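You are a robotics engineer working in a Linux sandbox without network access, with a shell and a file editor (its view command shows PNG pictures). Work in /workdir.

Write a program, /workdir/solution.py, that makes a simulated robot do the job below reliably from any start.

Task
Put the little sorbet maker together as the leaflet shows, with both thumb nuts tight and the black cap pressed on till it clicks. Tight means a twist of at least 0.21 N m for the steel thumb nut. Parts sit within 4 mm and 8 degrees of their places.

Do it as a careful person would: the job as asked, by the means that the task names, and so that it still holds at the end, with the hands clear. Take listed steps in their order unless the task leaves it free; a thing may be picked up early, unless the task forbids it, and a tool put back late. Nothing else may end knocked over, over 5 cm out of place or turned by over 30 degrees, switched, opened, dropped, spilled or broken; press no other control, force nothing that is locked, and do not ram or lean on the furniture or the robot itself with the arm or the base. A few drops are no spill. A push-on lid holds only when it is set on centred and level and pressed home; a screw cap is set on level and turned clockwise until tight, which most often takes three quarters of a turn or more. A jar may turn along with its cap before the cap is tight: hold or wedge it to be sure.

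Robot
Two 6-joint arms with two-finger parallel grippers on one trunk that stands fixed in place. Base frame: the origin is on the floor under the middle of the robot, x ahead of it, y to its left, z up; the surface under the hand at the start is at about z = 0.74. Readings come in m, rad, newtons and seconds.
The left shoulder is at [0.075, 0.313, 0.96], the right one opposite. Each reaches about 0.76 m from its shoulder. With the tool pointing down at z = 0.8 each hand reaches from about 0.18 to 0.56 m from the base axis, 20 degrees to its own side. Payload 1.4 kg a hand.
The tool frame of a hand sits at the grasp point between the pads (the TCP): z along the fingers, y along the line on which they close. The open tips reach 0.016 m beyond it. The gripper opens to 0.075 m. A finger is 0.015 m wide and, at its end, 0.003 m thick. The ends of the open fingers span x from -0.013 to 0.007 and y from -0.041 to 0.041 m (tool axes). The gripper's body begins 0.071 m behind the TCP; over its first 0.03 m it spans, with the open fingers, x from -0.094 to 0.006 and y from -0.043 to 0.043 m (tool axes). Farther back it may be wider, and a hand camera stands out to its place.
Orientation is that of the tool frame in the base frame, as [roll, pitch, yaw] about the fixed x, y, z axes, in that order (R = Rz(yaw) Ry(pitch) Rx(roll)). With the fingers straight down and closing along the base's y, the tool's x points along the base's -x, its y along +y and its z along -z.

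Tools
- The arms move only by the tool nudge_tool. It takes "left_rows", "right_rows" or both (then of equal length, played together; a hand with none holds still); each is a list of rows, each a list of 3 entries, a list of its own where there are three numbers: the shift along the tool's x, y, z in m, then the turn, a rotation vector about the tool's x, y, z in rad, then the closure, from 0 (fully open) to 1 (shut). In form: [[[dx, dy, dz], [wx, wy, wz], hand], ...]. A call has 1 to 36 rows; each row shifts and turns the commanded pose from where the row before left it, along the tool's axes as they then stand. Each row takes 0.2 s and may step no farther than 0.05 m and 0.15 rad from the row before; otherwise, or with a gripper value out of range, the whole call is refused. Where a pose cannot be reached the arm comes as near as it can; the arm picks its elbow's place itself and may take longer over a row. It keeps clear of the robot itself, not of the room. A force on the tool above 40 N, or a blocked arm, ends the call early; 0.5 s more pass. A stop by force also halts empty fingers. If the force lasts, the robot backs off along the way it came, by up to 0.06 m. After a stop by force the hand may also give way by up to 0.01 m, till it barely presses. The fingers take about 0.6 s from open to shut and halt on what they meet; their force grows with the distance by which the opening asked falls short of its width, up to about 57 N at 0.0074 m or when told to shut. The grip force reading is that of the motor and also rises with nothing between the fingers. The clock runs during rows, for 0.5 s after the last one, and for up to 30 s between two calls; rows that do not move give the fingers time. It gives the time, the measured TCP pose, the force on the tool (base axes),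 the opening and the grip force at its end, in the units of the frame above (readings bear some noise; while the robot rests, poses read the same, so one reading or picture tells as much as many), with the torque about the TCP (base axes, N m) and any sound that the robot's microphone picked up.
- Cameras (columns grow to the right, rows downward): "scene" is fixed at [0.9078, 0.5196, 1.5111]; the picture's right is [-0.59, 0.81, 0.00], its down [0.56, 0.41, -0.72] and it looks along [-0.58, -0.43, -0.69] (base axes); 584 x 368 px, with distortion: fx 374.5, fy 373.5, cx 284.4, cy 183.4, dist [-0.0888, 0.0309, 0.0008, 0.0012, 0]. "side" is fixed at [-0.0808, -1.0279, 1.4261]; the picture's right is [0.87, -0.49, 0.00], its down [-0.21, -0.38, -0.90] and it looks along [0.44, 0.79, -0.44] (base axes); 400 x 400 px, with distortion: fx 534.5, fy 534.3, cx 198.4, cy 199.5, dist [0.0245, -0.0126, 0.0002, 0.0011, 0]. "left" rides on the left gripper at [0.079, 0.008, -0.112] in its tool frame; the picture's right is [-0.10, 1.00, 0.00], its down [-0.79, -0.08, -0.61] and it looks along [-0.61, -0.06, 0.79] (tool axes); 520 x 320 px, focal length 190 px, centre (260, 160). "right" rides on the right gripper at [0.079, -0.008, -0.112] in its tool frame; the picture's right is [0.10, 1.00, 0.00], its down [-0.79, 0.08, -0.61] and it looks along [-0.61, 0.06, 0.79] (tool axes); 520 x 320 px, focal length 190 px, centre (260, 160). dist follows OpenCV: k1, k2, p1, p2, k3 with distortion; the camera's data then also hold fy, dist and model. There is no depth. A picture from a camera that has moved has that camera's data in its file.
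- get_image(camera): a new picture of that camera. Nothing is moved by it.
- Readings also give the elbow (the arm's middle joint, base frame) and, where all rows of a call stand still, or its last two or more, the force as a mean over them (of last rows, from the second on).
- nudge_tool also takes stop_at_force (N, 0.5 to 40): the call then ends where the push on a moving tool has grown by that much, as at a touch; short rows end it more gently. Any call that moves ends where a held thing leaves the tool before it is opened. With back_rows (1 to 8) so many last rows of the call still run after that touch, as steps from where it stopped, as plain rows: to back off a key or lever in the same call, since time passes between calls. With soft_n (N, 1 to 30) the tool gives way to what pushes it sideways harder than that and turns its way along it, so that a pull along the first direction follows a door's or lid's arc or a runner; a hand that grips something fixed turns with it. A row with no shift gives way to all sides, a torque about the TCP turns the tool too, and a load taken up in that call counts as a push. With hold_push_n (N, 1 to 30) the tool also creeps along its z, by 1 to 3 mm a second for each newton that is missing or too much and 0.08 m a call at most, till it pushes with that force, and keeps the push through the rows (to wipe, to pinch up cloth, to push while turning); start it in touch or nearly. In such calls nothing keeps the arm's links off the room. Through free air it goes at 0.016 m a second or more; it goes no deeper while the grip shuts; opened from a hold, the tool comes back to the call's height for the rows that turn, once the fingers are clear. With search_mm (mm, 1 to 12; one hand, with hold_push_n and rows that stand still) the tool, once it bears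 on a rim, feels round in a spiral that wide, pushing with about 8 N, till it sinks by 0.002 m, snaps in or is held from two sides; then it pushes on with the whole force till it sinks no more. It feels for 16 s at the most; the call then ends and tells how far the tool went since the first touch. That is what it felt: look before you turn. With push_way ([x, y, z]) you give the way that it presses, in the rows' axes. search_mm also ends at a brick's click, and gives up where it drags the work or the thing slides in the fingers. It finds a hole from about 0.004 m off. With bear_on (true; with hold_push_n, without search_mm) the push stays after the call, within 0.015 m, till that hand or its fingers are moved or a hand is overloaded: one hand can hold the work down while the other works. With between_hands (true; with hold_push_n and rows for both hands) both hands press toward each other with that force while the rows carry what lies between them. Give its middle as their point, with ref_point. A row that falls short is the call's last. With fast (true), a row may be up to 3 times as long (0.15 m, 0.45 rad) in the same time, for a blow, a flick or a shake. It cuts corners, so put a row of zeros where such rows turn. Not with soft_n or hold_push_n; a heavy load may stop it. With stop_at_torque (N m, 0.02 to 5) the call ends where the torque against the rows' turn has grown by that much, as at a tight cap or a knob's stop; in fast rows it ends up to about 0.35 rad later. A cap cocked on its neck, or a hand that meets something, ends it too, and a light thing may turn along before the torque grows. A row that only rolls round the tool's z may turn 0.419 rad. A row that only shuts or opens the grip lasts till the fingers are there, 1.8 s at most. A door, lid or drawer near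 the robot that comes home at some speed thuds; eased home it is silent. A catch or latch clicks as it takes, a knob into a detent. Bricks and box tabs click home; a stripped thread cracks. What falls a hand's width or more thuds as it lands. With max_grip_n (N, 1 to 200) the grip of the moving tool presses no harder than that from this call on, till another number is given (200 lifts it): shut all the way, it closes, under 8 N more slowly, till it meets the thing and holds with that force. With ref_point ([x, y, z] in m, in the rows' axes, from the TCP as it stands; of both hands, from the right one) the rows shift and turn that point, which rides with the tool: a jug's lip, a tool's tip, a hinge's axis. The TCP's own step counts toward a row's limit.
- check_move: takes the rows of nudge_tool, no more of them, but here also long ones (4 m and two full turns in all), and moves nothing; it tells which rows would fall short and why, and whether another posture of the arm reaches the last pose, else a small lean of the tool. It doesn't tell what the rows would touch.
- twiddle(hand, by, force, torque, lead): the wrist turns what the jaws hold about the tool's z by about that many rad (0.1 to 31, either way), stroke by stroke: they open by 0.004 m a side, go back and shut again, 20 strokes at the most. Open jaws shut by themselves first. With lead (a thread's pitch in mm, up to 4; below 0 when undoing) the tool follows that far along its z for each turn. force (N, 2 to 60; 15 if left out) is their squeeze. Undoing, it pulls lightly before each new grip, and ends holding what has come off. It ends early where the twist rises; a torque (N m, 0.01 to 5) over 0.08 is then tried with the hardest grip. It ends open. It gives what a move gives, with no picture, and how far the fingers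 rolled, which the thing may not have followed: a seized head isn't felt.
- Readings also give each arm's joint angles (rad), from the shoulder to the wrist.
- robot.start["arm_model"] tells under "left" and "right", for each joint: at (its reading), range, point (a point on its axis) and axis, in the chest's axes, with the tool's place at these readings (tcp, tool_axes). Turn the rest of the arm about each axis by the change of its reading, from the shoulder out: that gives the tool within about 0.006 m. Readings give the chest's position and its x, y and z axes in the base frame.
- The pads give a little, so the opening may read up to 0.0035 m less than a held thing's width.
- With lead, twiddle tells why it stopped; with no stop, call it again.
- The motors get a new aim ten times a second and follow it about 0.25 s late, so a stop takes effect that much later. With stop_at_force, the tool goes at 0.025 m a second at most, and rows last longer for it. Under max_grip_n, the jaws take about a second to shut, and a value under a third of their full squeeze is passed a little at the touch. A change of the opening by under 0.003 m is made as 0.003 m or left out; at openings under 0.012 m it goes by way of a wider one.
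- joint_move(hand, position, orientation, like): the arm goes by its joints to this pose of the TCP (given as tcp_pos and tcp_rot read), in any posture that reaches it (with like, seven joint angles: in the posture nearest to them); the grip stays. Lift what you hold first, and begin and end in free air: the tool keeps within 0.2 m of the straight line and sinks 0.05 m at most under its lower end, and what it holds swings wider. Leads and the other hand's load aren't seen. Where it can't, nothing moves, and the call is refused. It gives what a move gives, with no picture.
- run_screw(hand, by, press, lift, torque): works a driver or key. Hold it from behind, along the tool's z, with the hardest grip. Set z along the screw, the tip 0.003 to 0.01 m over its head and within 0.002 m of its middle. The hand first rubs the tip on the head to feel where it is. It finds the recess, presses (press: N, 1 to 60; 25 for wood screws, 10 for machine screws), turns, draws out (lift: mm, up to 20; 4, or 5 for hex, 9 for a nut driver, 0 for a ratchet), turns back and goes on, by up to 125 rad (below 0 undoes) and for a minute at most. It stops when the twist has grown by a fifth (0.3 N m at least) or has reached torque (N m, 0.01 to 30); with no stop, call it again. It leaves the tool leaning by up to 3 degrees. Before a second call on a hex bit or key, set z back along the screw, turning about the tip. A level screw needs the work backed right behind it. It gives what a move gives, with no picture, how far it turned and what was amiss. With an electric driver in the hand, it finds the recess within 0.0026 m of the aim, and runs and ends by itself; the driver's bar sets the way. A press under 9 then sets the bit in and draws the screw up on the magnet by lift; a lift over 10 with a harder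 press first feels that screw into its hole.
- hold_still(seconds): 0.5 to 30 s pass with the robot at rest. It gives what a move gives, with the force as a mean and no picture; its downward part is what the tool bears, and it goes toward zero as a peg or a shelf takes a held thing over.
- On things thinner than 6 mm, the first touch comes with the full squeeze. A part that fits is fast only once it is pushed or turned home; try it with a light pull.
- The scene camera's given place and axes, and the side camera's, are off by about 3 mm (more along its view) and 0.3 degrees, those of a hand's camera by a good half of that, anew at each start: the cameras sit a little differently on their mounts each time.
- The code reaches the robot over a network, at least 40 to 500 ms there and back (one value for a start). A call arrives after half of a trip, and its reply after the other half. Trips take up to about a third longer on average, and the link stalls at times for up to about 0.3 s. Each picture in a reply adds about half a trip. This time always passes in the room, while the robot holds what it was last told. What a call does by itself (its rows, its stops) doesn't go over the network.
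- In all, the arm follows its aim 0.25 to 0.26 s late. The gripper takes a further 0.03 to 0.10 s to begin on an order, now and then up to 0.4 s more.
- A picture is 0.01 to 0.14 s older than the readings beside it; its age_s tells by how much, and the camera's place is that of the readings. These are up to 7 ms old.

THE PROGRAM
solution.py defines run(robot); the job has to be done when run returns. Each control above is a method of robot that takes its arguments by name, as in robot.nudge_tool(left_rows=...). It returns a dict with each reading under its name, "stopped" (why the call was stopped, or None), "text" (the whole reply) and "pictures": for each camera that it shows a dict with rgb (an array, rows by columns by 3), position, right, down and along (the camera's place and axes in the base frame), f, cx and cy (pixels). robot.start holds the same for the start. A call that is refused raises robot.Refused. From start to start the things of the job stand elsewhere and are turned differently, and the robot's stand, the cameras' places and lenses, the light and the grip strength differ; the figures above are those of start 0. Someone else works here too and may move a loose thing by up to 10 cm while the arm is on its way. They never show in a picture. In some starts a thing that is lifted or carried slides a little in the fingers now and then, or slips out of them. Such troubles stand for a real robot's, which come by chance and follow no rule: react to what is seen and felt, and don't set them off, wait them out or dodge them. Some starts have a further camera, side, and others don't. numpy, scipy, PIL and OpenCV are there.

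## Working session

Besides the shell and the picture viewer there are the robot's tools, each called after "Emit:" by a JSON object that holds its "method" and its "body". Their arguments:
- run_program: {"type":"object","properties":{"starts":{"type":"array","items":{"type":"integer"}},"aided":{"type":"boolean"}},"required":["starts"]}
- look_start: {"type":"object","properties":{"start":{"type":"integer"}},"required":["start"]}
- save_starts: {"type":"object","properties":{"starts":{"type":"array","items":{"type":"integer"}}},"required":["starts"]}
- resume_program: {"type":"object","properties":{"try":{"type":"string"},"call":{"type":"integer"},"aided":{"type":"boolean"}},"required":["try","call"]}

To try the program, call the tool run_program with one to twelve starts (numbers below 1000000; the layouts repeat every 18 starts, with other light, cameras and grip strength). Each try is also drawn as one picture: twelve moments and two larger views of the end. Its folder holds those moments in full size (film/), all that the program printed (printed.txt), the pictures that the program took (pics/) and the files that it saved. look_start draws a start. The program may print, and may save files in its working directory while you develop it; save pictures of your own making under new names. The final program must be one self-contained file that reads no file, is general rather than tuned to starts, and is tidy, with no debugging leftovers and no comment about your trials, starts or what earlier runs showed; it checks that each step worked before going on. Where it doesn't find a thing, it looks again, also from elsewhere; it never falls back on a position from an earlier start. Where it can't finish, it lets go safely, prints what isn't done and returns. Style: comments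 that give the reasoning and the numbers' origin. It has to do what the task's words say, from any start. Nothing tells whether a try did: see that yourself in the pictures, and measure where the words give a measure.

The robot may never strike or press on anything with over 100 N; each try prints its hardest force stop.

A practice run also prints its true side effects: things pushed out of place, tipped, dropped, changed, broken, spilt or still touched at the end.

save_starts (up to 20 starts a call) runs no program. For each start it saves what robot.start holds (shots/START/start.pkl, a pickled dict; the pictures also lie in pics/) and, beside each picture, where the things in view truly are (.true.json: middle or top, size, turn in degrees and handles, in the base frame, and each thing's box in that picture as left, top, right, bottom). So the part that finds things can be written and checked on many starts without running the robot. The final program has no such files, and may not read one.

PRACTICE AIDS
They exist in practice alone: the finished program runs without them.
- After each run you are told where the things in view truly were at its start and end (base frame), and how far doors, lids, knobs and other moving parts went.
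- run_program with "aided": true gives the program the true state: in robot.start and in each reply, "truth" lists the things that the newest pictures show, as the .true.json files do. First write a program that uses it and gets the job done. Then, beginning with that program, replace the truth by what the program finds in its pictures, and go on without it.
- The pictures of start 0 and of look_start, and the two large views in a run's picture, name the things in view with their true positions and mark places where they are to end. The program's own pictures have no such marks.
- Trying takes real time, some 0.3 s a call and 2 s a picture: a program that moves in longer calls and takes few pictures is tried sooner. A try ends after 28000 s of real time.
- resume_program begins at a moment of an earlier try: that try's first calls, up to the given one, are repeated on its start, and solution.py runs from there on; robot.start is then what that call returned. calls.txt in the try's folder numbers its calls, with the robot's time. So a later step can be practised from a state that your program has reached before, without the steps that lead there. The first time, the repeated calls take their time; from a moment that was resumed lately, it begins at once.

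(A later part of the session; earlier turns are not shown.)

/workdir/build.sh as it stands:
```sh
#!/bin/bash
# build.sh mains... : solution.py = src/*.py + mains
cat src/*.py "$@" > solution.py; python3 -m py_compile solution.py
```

```bash
cd /workdir && sed -n 255,300p runs/041_start150/log.txt | cut -c1-220; tail -8 runs/041_start150/calls.txt | cut -c1-200; sed -n 258,495p src/k_job.py
```

```text
   turn 170 180 to go 0.09 off [-0.2, 0.3, 0.3] tq [-10.0, -90.0, 80.0] open 0.0246 30.7
   regrip 0 1 [0.4, -0.0, 0.4] [0.1, -0.3, 1.2] 0.0249
   turn 1 11 to go 0.07 off [-0.9, -0.0, -0.4] tq [-50.0, 40.0, 80.0] open 0.0246 31.3
   turn 11 21 to go 0.04 off [-0.7, -0.0, -0.4] tq [-100.0, 380.0, 90.0] open 0.0246 31.1
   turn 21 30 to go 0.01 off [-0.1, -0.1, -0.5] tq [220.0, 10.0, 150.0] open 0.0246 31.4
   turn 30 39 to go 0.00 off [-0.5, 0.0, -0.6] tq [-60.0, 250.0, 200.0] open 0.0246 31.1
   turn 39 48 to go 0.00 off [-0.6, -0.3, -0.4] tq [70.0, 210.0, 410.0] open 0.0246 31.1
   turn 48 56 to go 0.00 off [-0.6, -0.4, -0.3] tq [30.0, 150.0, 730.0] open 0.0249 31.2
== checkpoint 4nut call 317 t 838.3 real 2011
Traceback (most recent call last):
  File "solution.py", line 2696, in run
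    job.do(undone[0])
    ~~~~~~^^^^^^^^^^^
  File "solution.py", line 2670, in do
    if self.advance(step, keep_hold):
       ~~~~~~~~~~~~^^^^^^^^^^^^^^^^^
  File "solution.py", line 2644, in advance
    raise DeadEnd(f"no way was found to take the {step.shape.name}")
<run_path>.DeadEnd: no way was found to take the nut

Stopped: no way was found to take the nut. Not done: the second nut tight; the crank on the shaft; the cap pressed on.
== end t 873.8 calls 321 real 2231 cpu 299 rss 385
314 833.1 s nudge_tool
315 834.7 s nudge_tool
316 836.6 s nudge_tool
317 838.3 s nudge_tool
318 872.9 s nudge_tool
319 873.8 s joint_move
320 873.9 s get_image
321 874.0 s get_image
        self.begun = set()  # the steps whose nut has been turned
        self.taken = None   # how the part lay that was taken last

    # ---- Taking and leaving parts ----
    def arrive(self, arm, T, up):
        """Come down on T from up above it."""
        path = arm.reach(line(shift(up) @ T, T, norm(up) / 4.5))
        # Joints that the way down hardly moves get a run-up of their own, or friction would leave them anywhere.
        travel = path[-1] - path[0]
        way = np.where(np.abs(travel) > 0.004, np.sign(travel), np.where(arm.way < 0, -1, 1))
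        path -= np.outer(np.linspace(1, 0, len(path)), way * np.maximum(0.016 - np.abs(travel), 0))
        path[-1] = arm.solve(T, way)
        back = np.linspace(arm.goal, path[0], 2 + int(np.abs(path[0] - arm.goal).max() / 0.04))[1:]
        arm.run([*back, path[0], *path[1:-1], (path[-2] + 3 * path[-1]) / 4, path[-1]])
        print('   arrive', fmt(difference(arm.pose, T)), fmt(arm.q - arm.goal), fmt(arm.bias))  #dbg
        arm.learn()

    def reach_for(self, move):
        """Bring the fingers to a part, looking twice on the way that it is still there."""
        arm, body = move.arm, move.body
        print(body.shape.name, arm.side, round(move.cost, 1), 'width', fmt(move.width), 'pitch', round(np.arccos(-(body.pose @ move.hand)[2, 2]) / DEG), move.goal is not None and round(np.arccos(-(move.goal @ move.hand)[2, 2]) / DEG), 'sweep', round(move.sweep / DEG), 't', max(a.reply['t'] for a in self.arms))  #dbg
        self.park(self.other(arm))
        arm.closure, arm.opening = 1 - move.opening / FULL_OPENING, max(arm.opening, move.opening)
        up, height = way_in(body, body.pose @ move.hand), hover_height(body, body.pose @ move.hand)

        def hand(over):
            return shift(up * over) @ body.pose @ move.hand

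        far = self.approach(arm, arm.reach(hand(height)), body.base or body)
        self.go(arm, arm.reach(hand(height)))
        arm.resync()
        near, far.spread = self.look(arm), 2.5 * VIEW_SPREAD
        self.sighted([near], body.base or body)
        self.sighted([far, near], body)
        for _ in range(3):
            self.arrive(arm, hand(height - 0.016), up * 0.02)
            if norm(difference(arm.pose, arm.target)[:3]) < max(0.3 * (move.opening - move.width) - MM, 2 * MM):
                break
        arm.run(arm.straight(hand(0), 0.006))
        miss = difference(hand(0), arm.pose)[:3]
        if norm(miss) > 1.5 * MM:
            arm.run(arm.straight(shift(np.clip(0.7 * miss, -0.003, 0.003)) @ arm.target, 0.001))
        print('  at pick', fmt(miss), fmt(difference(arm.pose, hand(0))))  #dbg

    def take(self, move, step):
        """Close the fingers on a part and lift it."""
        arm, body = move.arm, move.body
        self.reach_for(move)
        arm.play_rows(arm.finger_rows(0), max_grip_n=200)
        off = difference(inv(arm.pose) @ body.pose @ move.hand, np.eye(4))
        print('  closed', fmt(off), arm.opening, arm.reply[arm.side + '_grasp_force'])  #dbg
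        if not max(move.width - 0.006, EMPTY) < arm.opening < move.width + 0.004:
            body.lost = True
            raise Trouble(f"the fingers closed to {arm.opening / MM:.0f} mm on the {body.shape.name}")
        # The pads centre and square the part, so only what the hand is off along them remains.
        grip = moved(np.eye(4), off * [1, 0, 1, 0, 1, 0]) @ inv(move.hand)
        if body.shape is NUT:
            grip = grip @ spin(2, wrap(np.arctan2(grip[1, 1], grip[1, 0]) + FLAT / 2 * (arm.opening > ON_FLATS), FLAT))
        arm.held, arm.grip, arm.first_grip, self.taken = body, grip, grip, body.pose
        arm.load = np.r_[apply(grip, body.shape.middle), step.mass]
        self.lift(arm, shift(0, 0, self.lift_for(body, step)) @ arm.target)

    def lift(self, arm, T):
        """Raise the hand straight to T; a part that does not come along with some newtons is let go."""
        arm.run(arm.straight(T, 0.006))
        print('  lifted', fmt(difference(arm.pose, T)), arm.opening, fmt(arm.force, 1))  #dbg
        if arm.pose[2, 3] < T[2, 3] - 0.012:
            body = self.release(arm, arm.opening + SLACK)
            body.lost = True
            raise Trouble(f"the {body.shape.name} is stuck")

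    def release(self, arm, opening):
        """Let go of the held part and raise the fingers clear of it; returns the part."""
        body = arm.held
        body.pose = arm.pose @ arm.grip
        arm.held, arm.load = None, NO_LOAD
        arm.freeze()
        arm.play_rows(arm.rows([arm.goal]) + arm.finger_rows(opening))
        arm.withdraw(way_in(body, arm.target) * hover_height(body, arm.target))
        return body

    def set_down(self, move):
        """Put the held part on the table."""
        arm, body = move.arm, move.body
        print('  set down', fmt(move.goal[:3, 3]), round(heading(move.goal) / DEG), round(tilt(move.goal) / DEG))  #dbg
        self.park(self.other(arm))
        self.travel(arm, arm.reach(shift(0, 0, LIFT) @ move.goal @ inv(arm.grip)))
        arm.run(arm.straight(shift(0, 0, -0.003) @ move.goal @ inv(arm.grip), 0.004))
        self.release(arm, move.opening)
        # A part that does not stand may have rolled or fallen over, and is looked for anew.
        body.pose, body.lost = move.goal, tilt(move.goal) > 20 * DEG
        if not body.lost:
            self.sighted([self.look(arm)], body)

    # ---- Measuring a part against the pail, with both hands' cameras ----
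    def loosen(self, body, expected, spread):
        """The bodies for a fit: body, the pail about where it is, and its contents where they sit in it."""
        pail = self.part(PAIL)
        pail.expected, pail.spread = upright(pail.position, heading(pail.pose)), [0.002] * 3 + [0.003, 0.003, 0.01]
        body.expected, body.spread = expected, spread
        return [body, *self.assembled]

    def bring_observer(self, fitting):
        """Put the other hand's camera where it best tells how the held part lies to what it has to meet."""
        arm, step, observer = fitting.arm, fitting.step, self.other(fitting.arm)
        shape, height, _ = max(step.entries, key=lambda entry: entry[2])
        postures = [arm.reach(fitting.hand(*place)) for place in ((shape, height + HOVER), (PAIL, step.top), (PAIL, step.height))]
        others = self.but(arm.held, *self.assembled)
        own, hand = self.imagine(arm, postures[0]), arm_as_body(arm)
        own.blockers, hand.pose = [], own.tool
        bodies = self.loosen(Body(step.shape, own.tool @ arm.grip), own.tool @ arm.grip, [0.003] * 3 + [0.04] * 3)
        # How the probes shift against the target when the cameras and the bodies move; height matters less.
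        probes, target = apply(bodies[0].pose, step.probes), bodies.index(self.part(shape))
        J = np.zeros((len(probes), 2 + len(bodies), 3, 6))
        for k, sign in ((0, 1), (target, -1)):
            J[:, 2 + k] = [sign * carried(probe - bodies[k].position)[:3] * [[1], [1], [0.4]] for probe in probes]
        J = J.swapaxes(1, 2).reshape(3 * len(probes), -1)
        centre, room = probes.mean(0), self.room(observer, postures=[arm.q, *postures])
        options = [view for view in self.lookouts(observer, centre, room, 140, 0.45)
                   if unit(view.camera[:3, 3] - centre)[2] > 0.15][:60]
        if not options:
            raise Trouble(f"the {observer.side} hand finds no place to watch from")
        options[0].spread = LOOSE_VIEW
        known = prior_equations([own, options[0]], bodies, np.zeros((2, 6)))[0]
        index = np.r_[0:6, 12:len(known)]
        known[np.ix_(index, index)] += 0.03 * edge_equations([own], bodies, others, 1)[0]

        def doubt(view):
            view.blockers, H = [hand], known.copy()
            H[6:, 6:] += 0.03 * edge_equations([view], bodies, others, 1)[0]
            return np.trace(J @ np.linalg.solve(H, J.T))

        best = min(options, key=doubt)
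        print('  observer options', len(options), best.q.round(2), fmt(best.camera[:3, 3] - centre), fmt(np.sqrt(doubt(best) / len(probes))))  #dbg
        self.travel(observer, best.q)

    def watch(self, arm):
        """Pictures of the pail from both hands; the working hand's camera sets the frame."""
        own = self.look(arm)
        self.sighted([own], self.part(PAIL))
        side = self.look(self.other(arm))
        register(side, self.assembled, self.but(*self.assembled))
        return [own, side]

    def measure(self, views, body, expected, lean, guesses):
        """Fit a part together with the pail and its contents; returns the guess that fits clearly better, if any."""
        pail, others = self.part(PAIL), self.but(body, *self.assembled)
        views[1].spread = 2 * VIEW_SPREAD
        better = reconsider(views, body, guesses, self.assembled + others)
        if better is not None:
            body.pose = expected = better
        views[1].spread = LOOSE_VIEW
        bodies = self.loosen(body, expected, [0.002] * 3 + [lean] * 3)
        old = [b.pose for b in bodies]  #dbg
        cameras = fit(views, bodies, others, trust=0.1)
        for b, o in zip(bodies, old): print('  measured', b.shape.name, fmt(difference(b.pose, o)), round(b.score, 2), round(b.seen), fmt(difference(inv(pail.pose) @ b.pose, np.eye(4))) if b is not pail else (fmt(b.position), fmt(tilt(b.pose)), fmt(views[1].rest)), 'SWITCHED' * (b is body and better is not None)) if b.seen > 10 else 0  #dbg
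        record(views, bodies, others, cameras)  #dbg
        if pail.score < 0.38:
            pail.lost = True
            raise Trouble("the pail is not where it was")
        return better

    def measure_held(self, arm):
        """See how the part sits in the fingers, in which it may have slid."""
        views, body = self.watch(arm), arm.held
        tool, hand = views[0].tool, inv(arm.grip)
        if body.shape is DASHER and arm.opening < 10 * MM and hand[2, 3] < 165 * MM:
            # It has slid from its round shaft, which reads 11 mm, down to its square, which the pads turn flat.
            twist = wrap(np.arctan2(hand[1, 1], hand[0, 1]), 90 * DEG)
            arm.grip = arm.first_grip = arm.grip @ upright((hand[2, 3] - 175 * MM) * EZ, twist)
        # A small part's lean hardly shows, so it is taken to change less.
        lean = 0.012 if body.shape in (NUT, CAP, LID) else 0.02
        # A long slide is followed up in several goes.
        for _ in range(3):
            slid = self.measure(views, body, tool @ arm.first_grip, lean, tool @ slides(body.shape) @ arm.grip)
            arm.grip = inv(tool) @ body.pose
            if slid is not None:
                arm.first_grip = inv(tool) @ slid
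            if body.score > 0.65:
                return
        if body.seen > 40 and misfit(body):
            # It has swung far round; a rough pose is enough to set it down by and take it anew.
            others, turns = self.but(body), spin(1, np.arange(-75, 76, 3) * DEG)
            shifts = grid(0.2 * body.shape.size * (EX + EZ), MM) @ tool[:3, :3].T
            swung = reconsider(views, body, search(views, body.shape, tool @ turns @ arm.grip, shifts, others)[0][None], others)
            arm.grip = arm.first_grip = arm.grip if swung is None else inv(tool) @ swung
            raise Trouble(f"the {body.shape.name} has slid too far in the fingers")

    def check_seat(self, fitting, body):
        """See that a part that was let go sits right."""
        step, views = fitting.step, self.watch(fitting.arm)
        if step.pinned:
            body.pose = make_pose(fitting.at(PAIL, step.height)[:3, 3], body.pose[:3, :3])
        x, y, yaw = grid([step.play + MM] * 2 + [0.005 * (body.shape.folds > 0)], 0.5 * MM).T
        guesses = shift(np.c_[x, y, 0 * x]) @ fitting.at(PAIL, step.height) @ spin(2, yaw * (30 if step.keyed else 100))
        self.measure(views, body, body.pose, 0.04, guesses)
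        body.lost = body.score < 0.35
        if body.lost or not self.adopt(body, step):
            body.lost = body.score < 0.5 or step.pinned
            raise Trouble(f"the {body.shape.name} does not sit right")

    def adopt(self, body, step):
        """Tells if a part is in its seat; if so, it is from now on fitted as riding on the pail."""
        rest = inv(self.part(PAIL).pose) @ body.pose
        miss = min((difference(rest, seat) for seat in step.seats), key=lambda miss: norm(miss[3:]))
        off, lean = norm(miss[:2]), norm(miss[3:] * [1, 1, step.keyed])
        print('  adopt?', fmt(miss)) if off < 0.03 else 0  #dbg
        # What is round a pin cannot be off it, however it seems to sit. Another part that has caught on
        # something is 7 mm high at the least; the crank sags by 4 degrees.
        if not (off < 0.008 and -0.011 < miss[2] < 0.0045 and lean < 25 * DEG if step.pinned
                else off < step.play + 0.003 and abs(miss[2]) < 0.0035 and lean < 7.5 * DEG):
            return False
        position = step.seats[0, :3, 3] + np.r_[miss[:2], 0] * step.play / max(off, step.play)
        if body.shape is NUT and miss[2] < -0.003:      # it has been screwed on already
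            position[2] = max(rest[2, 3], BRIDGE_TOP * MM)
        body.expected = make_pose(position, rest[:3, :3]) if body.shape is CRANK else upright(position, heading(rest))
        lean = 0.015 if body.shape is CRANK else 0.002
        body.base, body.spread = self.part(PAIL), [0.3 * MM + 0.25 * step.play] * 2 + [0.4 * MM, lean, lean, 0.02]
        body.pose, self.seated[step] = body.base.pose @ body.expected, body
        self.assembled.append(body)
        # What goes over the dasher's shaft pulls it to within a millimetre of its own middle.
        if body.shape in (LID, BRIDGE, CRANK):
            dasher = self.part(DASHER)
            dasher.expected = upright(np.r_[apply(body.expected, HUB * EZ)[:2], FLOOR[DASHER] * MM], heading(dasher.expected))
            dasher.spread = [0.7 * MM] * 2 + dasher.spread[2:]
        return True

    # ---- Fitting a part ----
    def enter(self, fitting, shape, height, play):
        """Bring the held part past one entry; tells if that worked."""
        arm = fitting.arm
        if fitting.above(shape, height) > 0.025:
            arm.run(arm.straight(fitting.hand(shape, height + HOVER + 0.012)))
        if not play:
            if fitting.step.entries[0][:2] == (shape, height):
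                self.arrive(arm, fitting.hand(shape, height + HOVER), 0.012 * EZ)
            return fitting.sink(shape, height) or fitting.feel_for(shape, height)
        for _ in range(2):
```

```bash
cd /workdir && ./build.sh rec.py && tail -5 solution.py | cut -c1-100 && free -m
```

```text
    s='== end t %s calls %d real %.0f cpu %.0f rss %d'%(max(a.reply['t'] for a in job.arms),job.robo
    print(s); _bi.print(s)
    for l in open('log.txt'):
        if 'Trouble' in l or 'Stopped' in l or 'Error' in l: _bi.print(l.strip()[:150])
_T0=_tm.time()
               total        used        free      shared  buff/cache   available
Mem:            3984         368        3248          13         621        3616
Swap:              0           0           0
```

Emit:
{"method": "run_program", "body": {"starts": [150,158,159,160,161,162,163,164]}}

```text
start 150: the program ran to its end; ended at 1537 s after 581 calls; force stops 0; side effects: none; picture: runs/042_start150/film.png
truly, at the start (base frame, m): little sorbet pail middle [0.447, -0.12, 0.838], turned -16.0 degrees; little cream can middle [0.545, -0.328, 0.807], turned -53.0 degrees; little dasher middle [0.43, -0.464, 0.838], turned 150.0 degrees; can lid middle [0.387, -0.302, 0.753], turned -83.0 degrees; iron bridge middle [0.565, 0.13, 0.766], turned -90.0 degrees; little crank middle [0.468, 0.295, 0.752], turned -29.0 degrees; steel thumb nut middle [0.373, 0.029, 0.749], turned 114.0 degrees; steel thumb nut middle [0.349, 0.277, 0.749], turned -62.0 degrees; shaft cap middle [0.368, 0.084, 0.75], turned -62.0 degrees; brass column middle [0.418, 0.345, 0.79], turned -90.0 degrees; roof knob middle [0.418, 0.39, 0.763], turned -90.0 degrees
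truly, at the end (base frame, m): little sorbet pail middle [0.446, -0.118, 0.838], turned -16.0 degrees; little cream can middle [0.445, -0.118, 0.821], turned 6.0 degrees; can lid middle [0.446, -0.118, 0.895], turned 75.0 degrees; iron bridge middle [0.446, -0.118, 0.917], turned -17.0 degrees; little crank middle [0.437, -0.151, 0.954], turned -106.0 degrees; steel thumb nut middle [0.352, -0.091, 0.932], turned 136.0 degrees; steel thumb nut middle [0.54, -0.146, 0.932], turned -122.0 degrees; shaft cap middle [0.447, -0.118, 0.953], turned -78.0 degrees; feeder flower middle [0.418, 0.52, 0.763], turned -90.0 degrees; feeder flower middle [0.418, 0.565, 0.763], turned -90.0 degrees; feeder flower middle [0.418, 0.475, 0.763], turned -90.0 degrees; feeder flower middle [0.418, 0.43, 0.763], turned -90.0 degrees; roof knob middle [0.418, 0.39, 0.763], turned -90.0 degrees; brass column middle [0.418, 0.345, 0.79], turned -90.0 degrees
== end t 1536.9 calls 581 real 3541 cpu 215 rss 386
Trouble: the right arm did not get where it was sent (stopped in row 6 (right hand): the held thing left the tool; the commanded pose is now the measu
Trouble: the left arm did not get where it was sent (stopped in row 6 (left hand): the held thing left the tool; the commanded pose is now the measure

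start 158: the program ran to its end; ended at 1295 s after 478 calls; force stops 0; side effects: none; picture: runs/042_start158/film.png
truly, at the start (base frame, m): little sorbet pail middle [0.421, 0.014, 0.838], turned -91.0 degrees; little cream can middle [0.406, -0.219, 0.807], turned -101.0 degrees; little dasher middle [0.308, -0.326, 0.838], turned 173.0 degrees; can lid middle [0.244, -0.104, 0.753], turned 38.0 degrees; iron bridge middle [0.419, 0.267, 0.762], turned -79.0 degrees; little crank middle [0.287, 0.406, 0.769], turned -116.0 degrees; steel thumb nut middle [0.37, 0.423, 0.749], turned -148.0 degrees; steel thumb nut middle [0.261, 0.048, 0.749], turned -13.0 degrees; shaft cap middle [0.269, 0.239, 0.75], turned -131.0 degrees; brass column middle [0.318, 0.495, 0.79], turned -90.0 degrees; roof knob middle [0.318, 0.54, 0.763], turned -90.0 degrees; sorbet maker leaflet middle [0.629, 0.217, 0.873], turned -90.0 degrees; feeder flower middle [0.318, 0.58, 0.763], turned -90.0 degrees; feeder roof middle [0.438, 0.533, 0.757], turned -90.0 degrees; feeder flower middle [0.318, 0.625, 0.763], turned -90.0 degrees; jalousie leaflet middle [0.631, -0.207, 0.873], turned 90.0 degrees
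truly, at the end (base frame, m): little sorbet pail middle [0.421, 0.015, 0.838], turned -92.0 degrees; little cream can middle [0.422, 0.013, 0.821], turned -57.0 degrees; can lid middle [0.421, 0.013, 0.895], turned 98.0 degrees; iron bridge middle [0.421, 0.014, 0.917], turned 88.0 degrees; little crank middle [0.387, 0.015, 0.954], turned 177.0 degrees; steel thumb nut middle [0.424, 0.113, 0.932], turned 140.0 degrees; steel thumb nut middle [0.418, -0.083, 0.932], turned 2.0 degrees; shaft cap middle [0.422, 0.013, 0.953], turned -87.0 degrees; brass column middle [0.318, 0.495, 0.79], turned -90.0 degrees; feeder flower middle [0.318, 0.58, 0.763], turned -90.0 degrees; roof knob middle [0.318, 0.54, 0.763], turned -90.0 degrees; feeder flower middle [0.318, 0.625, 0.763], turned -90.0 degrees; feeder flower middle [0.318, 0.67, 0.763], turned -90.0 degrees; feeder flower middle [0.318, 0.715, 0.763], turned -90.0 degrees; feeder roof middle [0.438, 0.533, 0.757], turned -90.0 degrees; feeder cover middle [0.445, 0.7, 0.75], turned -90.0 degrees
== end t 1294.3 calls 478 real 3158 cpu 170 rss 378

start 159: the program ran to its end; ended at 1975 s after 664 calls; force stops 0; side effects: none; picture: runs/042_start159/film.png
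truly, at the start (base frame, m): little sorbet pail middle [0.478, 0.012, 0.838], turned -102.0 degrees; little cream can middle [0.579, -0.185, 0.807], turned -85.0 degrees; little dasher middle [0.569, -0.322, 0.838], turned -31.0 degrees; can lid middle [0.436, -0.215, 0.753], turned 25.0 degrees; iron bridge middle [0.561, 0.273, 0.762], turned -82.0 degrees; little crank middle [0.385, 0.252, 0.769], turned -92.0 degrees; steel thumb nut middle [0.384, 0.172, 0.749], turned 11.0 degrees; steel thumb nut middle [0.627, -0.054, 0.749], turned 151.0 degrees; shaft cap middle [0.434, 0.248, 0.75], turned -77.0 degrees; brass column middle [0.468, 0.495, 0.79], turned -90.0 degrees
truly, at the end (base frame, m): little sorbet pail middle [0.478, 0.012, 0.838], turned -102.0 degrees; little cream can middle [0.479, 0.013, 0.821], turned -32.0 degrees; can lid middle [0.479, 0.013, 0.895], turned -93.0 degrees; iron bridge middle [0.479, 0.012, 0.917], turned -102.0 degrees; little crank middle [0.511, 0.005, 0.954], turned -12.0 degrees; steel thumb nut middle [0.499, 0.108, 0.932], turned -27.0 degrees; steel thumb nut middle [0.458, -0.084, 0.932], turned 122.0 degrees; shaft cap middle [0.478, 0.012, 0.953], turned -45.0 degrees; brass column middle [0.468, 0.495, 0.79], turned -90.0 degrees; feeder flower middle [0.468, 0.58, 0.763], turned -90.0 degrees; roof knob middle [0.468, 0.54, 0.763], turned -90.0 degrees
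== end t 1975.2 calls 664 real 4119 cpu 513 rss 508
[48]Trouble: the bridge is not where it was t 1006.0

start 160: the program ran to its end; ended at 1361 s after 471 calls; force stops 0; side effects: none; picture: runs/042_start160/film.png
truly, at the start (base frame, m): little sorbet pail middle [0.418, -0.176, 0.838], turned -83.0 degrees; little cream can middle [0.407, -0.384, 0.807], turned 172.0 degrees; little dasher middle [0.273, -0.444, 0.838], turned 137.0 degrees; can lid middle [0.254, -0.159, 0.753], turned -170.0 degrees; iron bridge middle [0.474, 0.122, 0.766], turned -92.0 degrees; little crank middle [0.271, -0.026, 0.769], turned -48.0 degrees; steel thumb nut middle [0.354, 0.055, 0.757], turned -145.0 degrees; steel thumb nut middle [0.259, 0.134, 0.749], turned 142.0 degrees; shaft cap middle [0.294, 0.215, 0.754], turned -35.0 degrees; brass column middle [0.318, 0.345, 0.79], turned -90.0 degrees; sorbet maker leaflet middle [0.629, 0.067, 0.873], turned -90.0 degrees; roof knob middle [0.318, 0.39, 0.763], turned -90.0 degrees; feeder flower middle [0.318, 0.43, 0.763], turned -90.0 degrees; feeder roof middle [0.438, 0.383, 0.757], turned -90.0 degrees; jalousie leaflet middle [0.631, -0.357, 0.873], turned 90.0 degrees
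truly, at the end (base frame, m): little sorbet pail middle [0.42, -0.175, 0.838], turned -83.0 degrees; little cream can middle [0.42, -0.174, 0.821], turned -152.0 degrees; can lid middle [0.42, -0.174, 0.895], turned 17.0 degrees; iron bridge middle [0.42, -0.175, 0.917], turned -83.0 degrees; little crank middle [0.387, -0.179, 0.954], turned -172.0 degrees; steel thumb nut middle [0.431, -0.273, 0.932], turned -80.0 degrees; steel thumb nut middle [0.408, -0.078, 0.932], turned 70.0 degrees; shaft cap middle [0.421, -0.174, 0.953], turned -97.0 degrees; feeder flower middle [0.318, 0.52, 0.763], turned -90.0 degrees; feeder flower middle [0.318, 0.565, 0.763], turned -90.0 degrees; feeder flower middle [0.318, 0.475, 0.763], turned -90.0 degrees; feeder flower middle [0.318, 0.43, 0.763], turned -90.0 degrees; roof knob middle [0.318, 0.39, 0.763], turned -90.0 degrees; brass column middle [0.318, 0.345, 0.79], turned -90.0 degrees; feeder cover middle [0.445, 0.55, 0.75], turned -90.0 degrees; feeder roof middle [0.438, 0.383, 0.757], turned -90.0 degrees
== end t 1359.8 calls 471 real 3075 cpu 146 rss 376

start 161: the program ran to its end; ended at 1509 s after 531 calls; force stops 0; side effects: none; picture: runs/042_start161/film.png
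truly, at the start (base frame, m): little sorbet pail middle [0.452, 0.017, 0.838], turned -94.0 degrees; little cream can middle [0.498, -0.209, 0.807], turned -9.0 degrees; little dasher middle [0.475, -0.329, 0.838], turned -157.0 degrees; can lid middle [0.346, -0.185, 0.753], turned 121.0 degrees; iron bridge middle [0.445, 0.291, 0.76], turned -124.0 degrees; little crank middle [0.306, -0.03, 0.769], turned -73.0 degrees; steel thumb nut middle [0.293, 0.316, 0.749], turned -5.0 degrees; steel thumb nut middle [0.287, 0.255, 0.749], turned -169.0 degrees; shaft cap middle [0.302, 0.121, 0.75], turned -174.0 degrees; brass column middle [0.368, 0.495, 0.79], turned -90.0 degrees; roof knob middle [0.368, 0.54, 0.763], turned -90.0 degrees; sorbet maker leaflet middle [0.679, 0.217, 0.873], turned -90.0 degrees
truly, at the end (base frame, m): little sorbet pail middle [0.452, 0.017, 0.838], turned -94.0 degrees; little cream can middle [0.451, 0.019, 0.821], turned 9.0 degrees; can lid middle [0.452, 0.018, 0.895], turned -16.0 degrees; iron bridge middle [0.452, 0.018, 0.917], turned 86.0 degrees; little crank middle [0.486, 0.016, 0.954], turned -1.0 degrees; steel thumb nut middle [0.445, -0.08, 0.932], turned -20.0 degrees; steel thumb nut middle [0.459, 0.115, 0.932], turned -169.0 degrees; shaft cap middle [0.451, 0.017, 0.952], turned -156.0 degrees; brass column middle [0.368, 0.495, 0.79], turned -90.0 degrees; feeder flower middle [0.368, 0.58, 0.763], turned -90.0 degrees; roof knob middle [0.368, 0.54, 0.763], turned -90.0 degrees; feeder flower middle [0.368, 0.625, 0.763], turned -90.0 degrees; feeder flower middle [0.368, 0.67, 0.763], turned -90.0 degrees; feeder flower middle [0.368, 0.715, 0.763], turned -90.0 degrees; feeder roof middle [0.488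, 0.533, 0.757], turned -90.0 degrees; feeder cover middle [0.495, 0.7, 0.75], turned -90.0 degrees
== end t 1508.0 calls 531 real 3410 cpu 151 rss 378
Trouble: the right arm was stopped in row 5 (right hand): the held thing left the tool; the commanded pose is now the measured one t 488.5

start 162: the program ran to its end; ended at 1282 s after 481 calls; force stops 0; side effects: none; picture: runs/042_start162/film.png
truly, at the start (base frame, m): little sorbet pail middle [0.402, -0.028, 0.838], turned 167.0 degrees; little cream can middle [0.459, -0.221, 0.807], turned -76.0 degrees; little dasher middle [0.48, -0.342, 0.838], turned 96.0 degrees; can lid middle [0.323, -0.235, 0.753], turned 81.0 degrees; iron bridge middle [0.518, 0.274, 0.766], turned -90.0 degrees; little crank middle [0.394, 0.426, 0.769], turned -178.0 degrees; steel thumb nut middle [0.444, 0.323, 0.757], turned 94.0 degrees; steel thumb nut middle [0.345, 0.334, 0.752], turned -86.0 degrees; shaft cap middle [0.309, 0.197, 0.75], turned 62.0 degrees; brass column middle [0.368, 0.495, 0.79], turned -90.0 degrees; sorbet maker leaflet middle [0.679, 0.217, 0.873], turned -90.0 degrees; roof knob middle [0.368, 0.54, 0.763], turned -90.0 degrees; feeder flower middle [0.368, 0.58, 0.763], turned -90.0 degrees; feeder roof middle [0.488, 0.533, 0.757], turned -90.0 degrees
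truly, at the end (base frame, m): little sorbet pail middle [0.401, -0.027, 0.838], turned 167.0 degrees; little cream can middle [0.401, -0.027, 0.821], turned -18.0 degrees; can lid middle [0.401, -0.028, 0.895], turned 84.0 degrees; iron bridge middle [0.401, -0.028, 0.917], turned 167.0 degrees; little crank middle [0.411, 0.004, 0.954], turned 74.0 degrees; steel thumb nut middle [0.306, -0.005, 0.932], turned 139.0 degrees; steel thumb nut middle [0.497, -0.05, 0.932], turned -28.0 degrees; shaft cap middle [0.402, -0.029, 0.953], turned 50.0 degrees; brass column middle [0.368, 0.495, 0.79], turned -90.0 degrees; feeder flower middle [0.368, 0.58, 0.763], turned -90.0 degrees; roof knob middle [0.368, 0.54, 0.763], turned -90.0 degrees; feeder flower middle [0.368, 0.625, 0.763], turned -90.0 degrees; feeder flower middle [0.368, 0.67, 0.763], turned -90.0 degrees; feeder flower middle [0.368, 0.715, 0.763], turned -90.0 degrees; feeder roof middle [0.488, 0.533, 0.757], turned -90.0 degrees; feeder cover middle [0.495, 0.7, 0.75], turned -90.0 degrees
== end t 1281.4 calls 481 real 3200 cpu 145 rss 382

start 163: the program ran to its end; ended at 1686 s after 579 calls; force stops 0; side effects: none; picture: runs/042_start163/film.png
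truly, at the start (base frame, m): little sorbet pail middle [0.484, -0.027, 0.838], turned -6.0 degrees; little cream can middle [0.568, -0.229, 0.807], turned -98.0 degrees; little dasher middle [0.448, -0.298, 0.838], turned -99.0 degrees; can lid middle [0.436, -0.186, 0.753], turned -89.0 degrees; iron bridge middle [0.565, 0.277, 0.766], turned -90.0 degrees; little crank middle [0.374, 0.142, 0.769], turned -40.0 degrees; steel thumb nut middle [0.353, 0.234, 0.749], turned 141.0 degrees; steel thumb nut middle [0.473, 0.28, 0.757], turned -106.0 degrees; shaft cap middle [0.476, 0.205, 0.758], turned -140.0 degrees; brass column middle [0.418, 0.495, 0.79], turned -90.0 degrees; roof knob middle [0.418, 0.54, 0.763], turned -90.0 degrees; feeder flower middle [0.418, 0.58, 0.763], turned -90.0 degrees; sorbet maker leaflet middle [0.729, 0.217, 0.873], turned -90.0 degrees
truly, at the end (base frame, m): little sorbet pail middle [0.483, -0.027, 0.838], turned -6.0 degrees; little cream can middle [0.483, -0.026, 0.821], turned -30.0 degrees; can lid middle [0.483, -0.027, 0.895], turned -94.0 degrees; iron bridge middle [0.483, -0.027, 0.917], turned -6.0 degrees; little crank middle [0.479, -0.061, 0.954], turned -95.0 degrees; steel thumb nut middle [0.386, -0.017, 0.932], turned -103.0 degrees; steel thumb nut middle [0.581, -0.036, 0.932], turned -172.0 degrees; shaft cap middle [0.482, -0.027, 0.953], turned 161.0 degrees; brass column middle [0.418, 0.495, 0.79], turned -90.0 degrees; feeder flower middle [0.418, 0.58, 0.763], turned -90.0 degrees; roof knob middle [0.418, 0.54, 0.763], turned -90.0 degrees; feeder flower middle [0.418, 0.625, 0.763], turned -90.0 degrees; feeder flower middle [0.418, 0.67, 0.763], turned -90.0 degrees; feeder flower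 middle [0.418, 0.715, 0.763], turned -90.0 degrees; feeder roof middle [0.538, 0.533, 0.757], turned -90.0 degrees
== end t 1684.6 calls 579 real 3826 cpu 141 rss 375
[83]Trouble: the cap is not where it was t 1354.9

start 164: the program ran to its end; ended at 1296 s after 523 calls; force stops 0; side effects: none; picture: runs/042_start164/film.png
truly, at the start (base frame, m): little sorbet pail middle [0.486, 0.09, 0.838], turned 164.0 degrees; little cream can middle [0.502, -0.145, 0.807], turned 38.0 degrees; little dasher middle [0.466, -0.273, 0.838], turned -10.0 degrees; can lid middle [0.36, -0.144, 0.753], turned -115.0 degrees; iron bridge middle [0.569, 0.331, 0.766], turned -94.0 degrees; little crank middle [0.349, 0.365, 0.769], turned -44.0 degrees; steel thumb nut middle [0.456, 0.276, 0.757], turned 142.0 degrees; steel thumb nut middle [0.51, 0.265, 0.757], turned -159.0 degrees; shaft cap middle [0.517, 0.366, 0.758], turned -71.0 degrees; jalousie leaflet middle [0.731, -0.157, 0.873], turned 90.0 degrees; brass column middle [0.418, 0.545, 0.79], turned -90.0 degrees; roof knob middle [0.418, 0.59, 0.763], turned -90.0 degrees
truly, at the end (base frame, m): little sorbet pail middle [0.486, 0.089, 0.838], turned 164.0 degrees; little cream can middle [0.486, 0.088, 0.821], turned 55.0 degrees; can lid middle [0.486, 0.088, 0.895], turned 137.0 degrees; iron bridge middle [0.486, 0.088, 0.917], turned 164.0 degrees; little crank middle [0.476, 0.056, 0.954], turned -108.0 degrees; steel thumb nut middle [0.392, 0.116, 0.932], turned -32.0 degrees; steel thumb nut middle [0.58, 0.062, 0.932], turned -103.0 degrees; shaft cap middle [0.487, 0.089, 0.952], turned 108.0 degrees; brass column middle [0.418, 0.545, 0.79], turned -90.0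 degrees; roof knob middle [0.418, 0.59, 0.763], turned -90.0 degrees; feeder flower middle [0.418, 0.63, 0.763], turned -90.0 degrees; feeder flower middle [0.418, 0.675, 0.763], turned -90.0 degrees; feeder flower middle [0.418, 0.72, 0.763], turned -90.0 degrees; feeder flower middle [0.418, 0.765, 0.763], turned -90.0 degrees; feeder roof middle [0.538, 0.583, 0.757], turned -90.0 degrees
== end t 1295.5 calls 523 real 3083 cpu 144 rss 375
```

```bash
cd /workdir && for s in 150 159 161 163; do echo "=== $s"; grep -v -e "^ *sighted" -e "^ *measured" -e reconsider -e " T " -e "^ *turn" -e regrip -e "arrive" -e trim -e "sink" -e " dip" -e "press " -e "at pick" -e closed -e lifted -e observer -e adopt -e "  seat" -e "  tug" runs/042_start$s/log.txt | sed 's/^\(\[[0-9]*\]\)*//' | grep -v "^ *sighted" | cut -c1-150; done
```

```text
=== 150
bench [0.5628 0.1267 0.7404] 0 0 0.56
pail [ 0.4444 -0.12    0.7392] 164 0 0.66
can [ 0.5418 -0.3286  0.7399] -3 0 0.55
lid [ 0.3838 -0.3023  0.7404] 1 0 0.76
dasher [ 0.4272 -0.4636  0.74  ] 149 0 0.65
bridge [0.5631 0.1299 0.7583] 90 0 0.74
crank [0.4213 0.2815 0.7517] -24 84 0.65
cap [0.3653 0.0838 0.7402] 0 0 0.78
nut [0.3464 0.2765 0.7395] 26 0 0.71
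nut [0.3702 0.0285 0.7406] 25 0 0.67
== checkpoint survey call 54 t 112.1 real 389
can right 0.2 width 2.0 pitch 30 30 sweep 0 t 112.1
   >> 158.4 stopped in row 6 (right hand): the held thing left the tool; the commanded pose is now the measured one ['stopped in row 6 (right hand): t
Trouble: the right arm did not get where it was sent (stopped in row 6 (right hand): the held thing left the tool; the commanded pose is now the measu
  locate can 0.02 [-37.1, -52.7, -166.6, 8.2, 107.1, 55.2] 0 0.6648783241459656
can right 0.2 width 2.0 pitch 30 30 sweep 0 t 199.8
== checkpoint 0can call 110 t 253.3 real 649
dasher right 0.1 width 12.0 pitch 48 48 sweep 0 t 253.3
== checkpoint 1dasher call 136 t 316.0 real 808
lid right 1.8 width 28.0 pitch 0 0 sweep 0 t 316.0
== checkpoint 2lid call 169 t 384.1 real 988
bridge left 1.4 width 30.0 pitch 42 42 sweep 0 t 384.1
  rubbed [-1.8, -1.3, -9.2, 10.6, 11.0, -2.4]
== checkpoint 3bridge call 214 t 482.3 real 1285
nut right 1.7 width 28.9 pitch 18 18 sweep 0 t 482.3
  rubbed [-0.7, 0.3, -5.2, -0.5, 11.7, -7.4]
nut right 5.6 width 28.9 pitch 0 False sweep 190 t 562.2
== checkpoint 4nut call 298 t 780.2 real 2000
nut right 2.3 width 28.9 pitch 48 48 sweep 0 t 780.2
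  rubbed [-0.1, -1.2, -4.7, -1.7, 9.7, 9.1]
nut right 7.7 width 28.9 pitch 24 False sweep 130 t 864.2
== checkpoint 5nut call 398 t 1094.7 real 2714
crank left 18.9 width 22.0 pitch 18 18 sweep 0 t 1094.7
  set down [387.8, -10.8, 753.5] 126 84
   >> 1134.6 stopped in row 6 (left hand): the held thing left the tool; the commanded pose is now the measured one ['stopped in row 6 (left hand): th
Trouble: the left arm did not get where it was sent (stopped in row 6 (left hand): the held thing left the tool; the commanded pose is now the measure
  locate crank 0.02 [-2.6, 22.1, -154.2, 71.9, 80.9, -373.1] 86 0.6603560224123726
crank left 32.4 width 18.0 pitch 5 5 sweep 0 t 1175.1
  set down [362.6, 218.2, 759.1] 79 86
  locate crank 0.02 [-3.3, -0.8, -5.0, 89.4, -52.6, 12.0] 87 0.6216230755542079
crank left 19.0 width 22.0 pitch 45 43 sweep 0 t 1269.7
  set down [380.1, 140.0, 741.9] 180 9
crank right 2.9 width 24.0 pitch 21 12 sweep 0 t 1319.8
== checkpoint 6crank call 512 t 1394.1 real 3229
cap right 3.0 width 22.0 pitch 12 12 sweep 0 t 1394.1
  rubbed [-1.5, 0.3, -4.4, 6.4, 20.6, -2.2]
cap right 2.9 width 0.0 pitch 16 False sweep 0 t 1486.4
  touch [-0.7, -1.2, 0.7] 36.5
   >> 1521.1 None ['heard: snap'] ['heard']
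  crank off -3.1
== checkpoint 7cap call 577 t 1530.4 real 3531
== end t 1536.9 calls 581 real 3541 cpu 215 rss 386
=== 159
bench [0.6247 0.2768 0.7402] 0 0 0.64
pail [0.4868 0.0119 0.7393] 78 0 0.71
can [ 0.588  -0.1858  0.7399] -3 0 0.54
lid [ 0.4447 -0.215   0.7404] 1 0 0.77
dasher [ 0.5773 -0.3225  0.74  ] 149 0 0.63
bridge [0.5706 0.2725 0.7554] 98 4 0.86
crank [0.3957 0.2889 0.7417] -92 9 0.7
cap [0.4436 0.2473 0.7406] 0 0 0.85
nut [0.3927 0.1719 0.7402] 42 0 0.72
nut [0.3715 0.261  0.7478] 81 68 0.45
  locate nut 0.02 [30.5, -54.6, 4.1, 335.7, -639.6, 558.1] 30 0.49845411616822016
  locate nut 0.02 [-59.8, -79.6, 9.0, 130.6, 2044.5, -2252.8] 90 0.3361622788352389
  locate nut 0.13 [-114.6, -138.5, 4.3, -515.2, -1446.1, 1357.4] 60 0.5456971929088188
  locate nut 0.02 [-118.3, -243.6, 5.0, -1536.7, -82.8, 251.2] 90 0.4000805805367352
  locate nut 0.2 [-122.8, -164.6, 2.2, -130.0, -200.7, -674.0] 55 0.3882008613127695
  locate nut 1.0 [213.9, -582.6, 14.9, -1468.5, -393.4, 575.2] 89 0.49693585972299326
  locate nut 0.02 [205.5, -613.5, 9.8, -752.3, -1109.8, 882.6] 55 0.5012971564694452
  locate nut 1.0 [264.4, -315.5, -7.4, -881.2, -898.0, -1237.7] 2 0.7050973868058146
== checkpoint survey call 182 t 738.7 real 1649
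can right 0.3 width 2.0 pitch 30 30 sweep 0 t 738.7
== checkpoint 0can call 217 t 803.3 real 1763
dasher right 0.2 width 12.0 pitch 60 60 sweep 0 t 803.3
== checkpoint 1dasher call 242 t 864.2 real 1865
lid right 2.0 width 28.0 pitch 42 42 sweep 0 t 864.2
== checkpoint 2lid call 278 t 933.7 real 1985
bridge left 13.6 width 30.0 pitch 28 24 sweep 0 t 933.7
  set down [404.7, -160.0, 740.0] 120 0
bridge right 6.7 width 30.0 pitch 36 36 sweep 0 t 982.8
Trouble: the bridge is not where it was t 1006.0
  locate bridge 0.02 [56.4, -37.9, 0.0, -9.3, 2.9, 8.0] 1 0.7929757487306068
bridge right 11.1 width 30.0 pitch 12 12 sweep 0 t 1059.7
  set down [404.7, -160.0, 740.0] 105 0
bridge right 5.6 width 30.0 pitch 42 42 sweep 0 t 1096.1
  rubbed [-1.0, 0.8, -7.6, -9.4, 11.5, -1.4]
== checkpoint 3bridge call 369 t 1167.8 real 2337
nut right 2.6 width 28.9 pitch 42 42 sweep 0 t 1167.8
  rubbed [-0.1, 0.4, -5.3, -7.2, 9.6, 5.9]
nut left 7.8 width 28.9 pitch 30 False sweep 130 t 1252.4
== checkpoint 4nut call 470 t 1475.4 real 2993
nut right 7.3 width 28.9 pitch 48 48 sweep 0 t 1475.4
nut right 7.6 width 28.9 pitch 18 False sweep 130 t 1530.1
== checkpoint 5nut call 558 t 1760.5 real 3661
crank left 3.7 width 24.0 pitch 21 30 sweep 0 t 1760.5
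  rubbed [-0.4, 0.1, -2.6, 1.9, 5.8, -4.6]
== checkpoint 6crank call 591 t 1833.3 real 3846
cap right 3.6 width 22.0 pitch 48 48 sweep 0 t 1833.3
  rubbed [0.9, -1.7, -6.7, -8.1, 14.8, -4.1]
cap left 8.8 width 0.0 pitch 36 False sweep 0 t 1918.1
  touch [-0.6, -0.5, 0.7] 29.4
   >> 1960.4 None ['heard: snap'] ['heard']
  crank off 0.5
== checkpoint 7cap call 660 t 1967.5 real 4110
== end t 1975.2 calls 664 real 4119 cpu 513 rss 508
=== 161
bench [0.5135 0.2823 0.7402] 0 0 0.64
pail [0.4508 0.0215 0.7393] 86 0 0.69
can [ 0.4993 -0.2051  0.74  ] -5 0 0.51
lid [ 0.3465 -0.1813  0.7404] 0 0 0.79
dasher [ 0.4766 -0.3245  0.74  ] 23 0 0.66
bridge [0.4452 0.2939 0.7539] -123 25 0.79
crank [0.2947 0.0093 0.7426] -73 9 0.59
cap [0.3015 0.1241 0.7407] 0 0 0.84
nut [0.2917 0.3199 0.7397] 24 0 0.77
nut [0.2856 0.258  0.7399] 40 0 0.76
== checkpoint survey call 54 t 127.1 real 359
can right 0.2 width 2.0 pitch 30 30 sweep 0 t 127.1
  rubbed [-2.4, -4.6, -5.7, -7.5, 14.5, -5.0]
== checkpoint 0can call 86 t 228.1 real 572
dasher right 0.1 width 12.0 pitch 48 48 sweep 0 t 228.1
== checkpoint 1dasher call 114 t 300.7 real 748
lid right 2.5 width 28.0 pitch 42 42 sweep 0 t 300.7
  rubbed [-1.6, 1.1, -2.5, 4.8, 10.7, 4.5]
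== checkpoint 2lid call 160 t 409.3 real 1032
bridge left 16.5 width 30.0 pitch 26 6 sweep 0 t 409.3
  set down [333.5, -140.0, 740.0] -150 0
bridge right 5.8 width 30.0 pitch 30 30 sweep 0 t 456.9
   >> 487.4 stopped in row 5 (right hand): the held thing left the tool; the commanded pose is now the measured one ['stopped in row 5 (right hand): t
Trouble: the right arm was stopped in row 5 (right hand): the held thing left the tool; the commanded pose is now the measured one t 488.5
  locate bridge 0.02 [-24.2, -14.3, -42.3, -134.6, -113.8, 3130.2] 1 0.7492992030508051
bridge left 7.5 width 30.0 pitch 30 30 sweep 0 t 533.8
== checkpoint 3bridge call 239 t 614.3 real 1422
nut left 2.0 width 28.9 pitch 30 30 sweep 0 t 614.3
  rubbed [-0.9, 1.1, -5.7, 17.5, 6.1, 3.4]
nut left 7.6 width 28.9 pitch 18 False sweep 130 t 717.8
== checkpoint 4nut call 342 t 973.2 real 2202
nut left 2.3 width 28.9 pitch 30 30 sweep 0 t 973.2
nut right 7.5 width 28.9 pitch 12 False sweep 130 t 1036.3
== checkpoint 5nut call 433 t 1290.9 real 2951
crank left 3.0 width 24.0 pitch 15 24 sweep 0 t 1290.9
== checkpoint 6crank call 462 t 1352.5 real 3100
cap left 3.0 width 22.0 pitch 36 36 sweep 0 t 1352.5
  rubbed [-2.0, -0.0, -4.5, 9.3, 10.7, -1.5]
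cap left 5.8 width 0.0 pitch 24 False sweep 0 t 1446.3
  touch [-1.2, -0.3, 0.1] 31.2
   >> 1493.4 stopped in row 2 (left hand): the arm was blocked (hand on something outside); the commanded pose is now the measured one ['heard: snap',
   >> 1494.4 None ['stops so far: 1'] ['stops so far']
   >> 1496.3 None ['stops so far: 1'] ['stops so far']
   >> 1500.1 None ['stops so far: 1'] ['stops so far']
  crank off 3.3
== checkpoint 7cap call 527 t 1500.1 real 3399
   >> 1507.0 None ['stops so far: 1'] ['stops so far']
   >> 1508.0 None ['stops so far: 1'] ['stops so far']
== end t 1508.0 calls 531 real 3410 cpu 151 rss 378
=== 163
bench [0.5594 0.2819 0.7405] 0 0 0.6
pail [ 0.4778 -0.0226  0.739 ] 174 0 0.73
can [ 0.5629 -0.2245  0.7401] 1 0 0.63
lid [ 0.4304 -0.1821  0.7405] 0 0 0.79
dasher [ 0.443  -0.2936  0.74  ] 81 0 0.72
bridge [0.5597 0.2816 0.7584] 90 0 0.83
crank [0.3394 0.1703 0.7418] -39 9 0.73
cap [0.4701 0.2089 0.7481] 0 0 0.85
nut [0.3463 0.2379 0.7405] -7 0 0.75
nut [0.4674 0.2841 0.7475] 44 0 0.74
== checkpoint survey call 54 t 136.8 real 366
can right 0.3 width 2.0 pitch 30 30 sweep 0 t 136.8
== checkpoint 0can call 83 t 227.5 real 553
dasher right 0.2 width 12.0 pitch 48 48 sweep 0 t 227.5
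== checkpoint 1dasher call 108 t 298.2 real 720
lid right 2.0 width 28.0 pitch 42 42 sweep 0 t 298.2
== checkpoint 2lid call 144 t 378.3 real 929
bridge left 1.4 width 30.0 pitch 36 36 sweep 0 t 378.3
  rubbed [-0.5, -0.3, -8.9, 13.8, 11.3, -0.8]
== checkpoint 3bridge call 189 t 496.7 real 1271
nut left 1.8 width 28.9 pitch 24 24 sweep 0 t 496.7
nut left 6.0 width 28.9 pitch 12 False sweep 190 t 585.0
== checkpoint 4nut call 270 t 818.5 real 1995
nut left 2.4 width 28.9 pitch 48 48 sweep 0 t 818.5
  rubbed [-0.9, -0.5, -4.4, 7.0, 6.5, 8.9]
nut right 13.2 width 28.9 pitch 42 False sweep 80 t 906.3
== checkpoint 5nut call 404 t 1240.5 real 2965
crank left 3.5 width 24.0 pitch 33 42 sweep 0 t 1240.5
== checkpoint 6crank call 443 t 1328.3 real 3188
cap left 3.4 width 22.0 pitch 36 36 sweep 0 t 1328.3
Trouble: the cap is not where it was t 1354.9
  locate cap 0.02 [-31.4, 94.4, 1.6, -15.3, -5.4, -0.0] 1 0.6246192132787244
cap left 2.6 width 22.0 pitch 36 36 sweep 0 t 1400.6
  rubbed [-0.7, -1.1, 2.9, 4.2, -14.1, -7.7]
  rubbed [0.5, 1.9, -5.5, 10.4, 10.0, 3.4]
cap right 8.1 width 0.0 pitch 36 False sweep 0 t 1553.7
  touch [-0.1, 0.5, 0.5] 29.8
   >> 1601.7 None ['heard: snap'] ['heard']
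  crank off 4.6
crank right 6.1 width 22.0 pitch 52 52 sweep 0 t 1612.8
  crank off -4.2
crank right 6.1 width 22.0 pitch 52 52 sweep 0 t 1646.1
  crank off 1.2
== checkpoint 7cap call 575 t 1676.8 real 3816
== end t 1684.6 calls 579 real 3826 cpu 141 rss 375
```

```bash
cd /workdir && cat tmp/y4.py | head -30; for d in runs/041_* runs/042_*; do echo -n "$d: "; grep -B1 "checkpoint [45]nut" $d/log.txt | grep turn | sed 's/.*to go \([-0-9.]*\).*tq \[[^,]*, [^,]*, \([^]]*\)\] open \([0-9.]*\).*/\1 \2 \3;/' | tr '\n' ' '; grep "  press" $d/log.txt | tail -1 | cut -c1-12 | tr '\n' ' '; grep "crank off" $d/log.txt | sed 's/.*crank off//' | tr '\n' ' '; echo; done
```

```text
import glob,re,numpy as np
for f in sorted(glob.glob('runs/03[3-9]_start*/log.txt')+glob.glob('runs/04?_start*/log.txt')):
    raw=[l for l in open(f,errors='ignore') if ' T ' not in l and ('>>' not in l or 'snap' in l)]
    L=[re.sub(r'^\[\d+\]','',l) for l in raw]
    for i,l in enumerate(L):
        if l.startswith('  touch'):
            k=max(j for j in range(i) if L[j].startswith('cap '))
            print(f[5:-8],L[k].strip()[:44],'|',l.strip())
            for j in range(k,i):
                if 'sighted' in L[j]: print('     ',re.match(r'(\[\d+\])?',raw[j+1])[0],L[j].strip())
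            out=[]; j=i+1
            while j<len(L) and (L[j].startswith('  press') or 'snap' in L[j]):
                m=re.match(r'  press (\d+) \[(\S+), (\S+), (\S+),',L[j]); out.append('%s:(%s %s %s)'%m.groups() if m else 'SNAP'); j+=1
            print('      ',' '.join(out))
runs/041_start150: 0.00 730.0 0.0249; 
runs/041_start151: 0.00 440.0 0.0245; 0.00 560.0 0.0247;   press 44 [  0.3 
runs/041_start152: 0.00 600.0 0.0246; 0.00 500.0 0.0246;   press 25 [  -0.3 
runs/041_start153: 0.00 710.0 0.0248; 0.00 620.0 0.0248;   press 21 [  -0.2 
runs/041_start154: 0.00 440.0 0.0248; 0.00 620.0 0.0248;   press 20 [  0.1 
runs/041_start155: 0.00 610.0 0.0246; 0.00 600.0 0.0246;   press 23 [  3.8 
runs/041_start156: 0.00 600.0 0.0246; 0.00 630.0 0.0249;   press 26 [  1.7 
runs/041_start157: 0.00 480.0 0.0248; 0.00 710.0 0.0248;   press 21 [  -0.8 
runs/042_start150: 0.00 550.0 0.0246; 0.00 570.0 0.0249;   press 27 [  -3.1 
runs/042_start158: 0.00 440.0 0.0247; 0.00 450.0 0.0246;   press 44 [  -3.2 
runs/042_start159: 0.00 600.0 0.025; 0.00 600.0 0.0247;   press 29 [  0.5 
runs/042_start160: 0.00 500.0 0.0247; 0.00 490.0 0.0247;   press 25 [  1.5 
runs/042_start161: 0.00 570.0 0.0249; 0.00 620.0 0.0249;   press 44 [  3.3 
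runs/042_start162: 0.00 460.0 0.0246; 0.00 600.0 0.0248;   press 26 [  -1.8 
runs/042_start163: 0.00 410.0 0.0248; 0.00 600.0 0.0248;   press 22 [  4.6  -4.2  1.2 
runs/042_start164: 0.00 640.0 0.0246; 0.00 570.0 0.0246;   press 28 [  -1.6 
```

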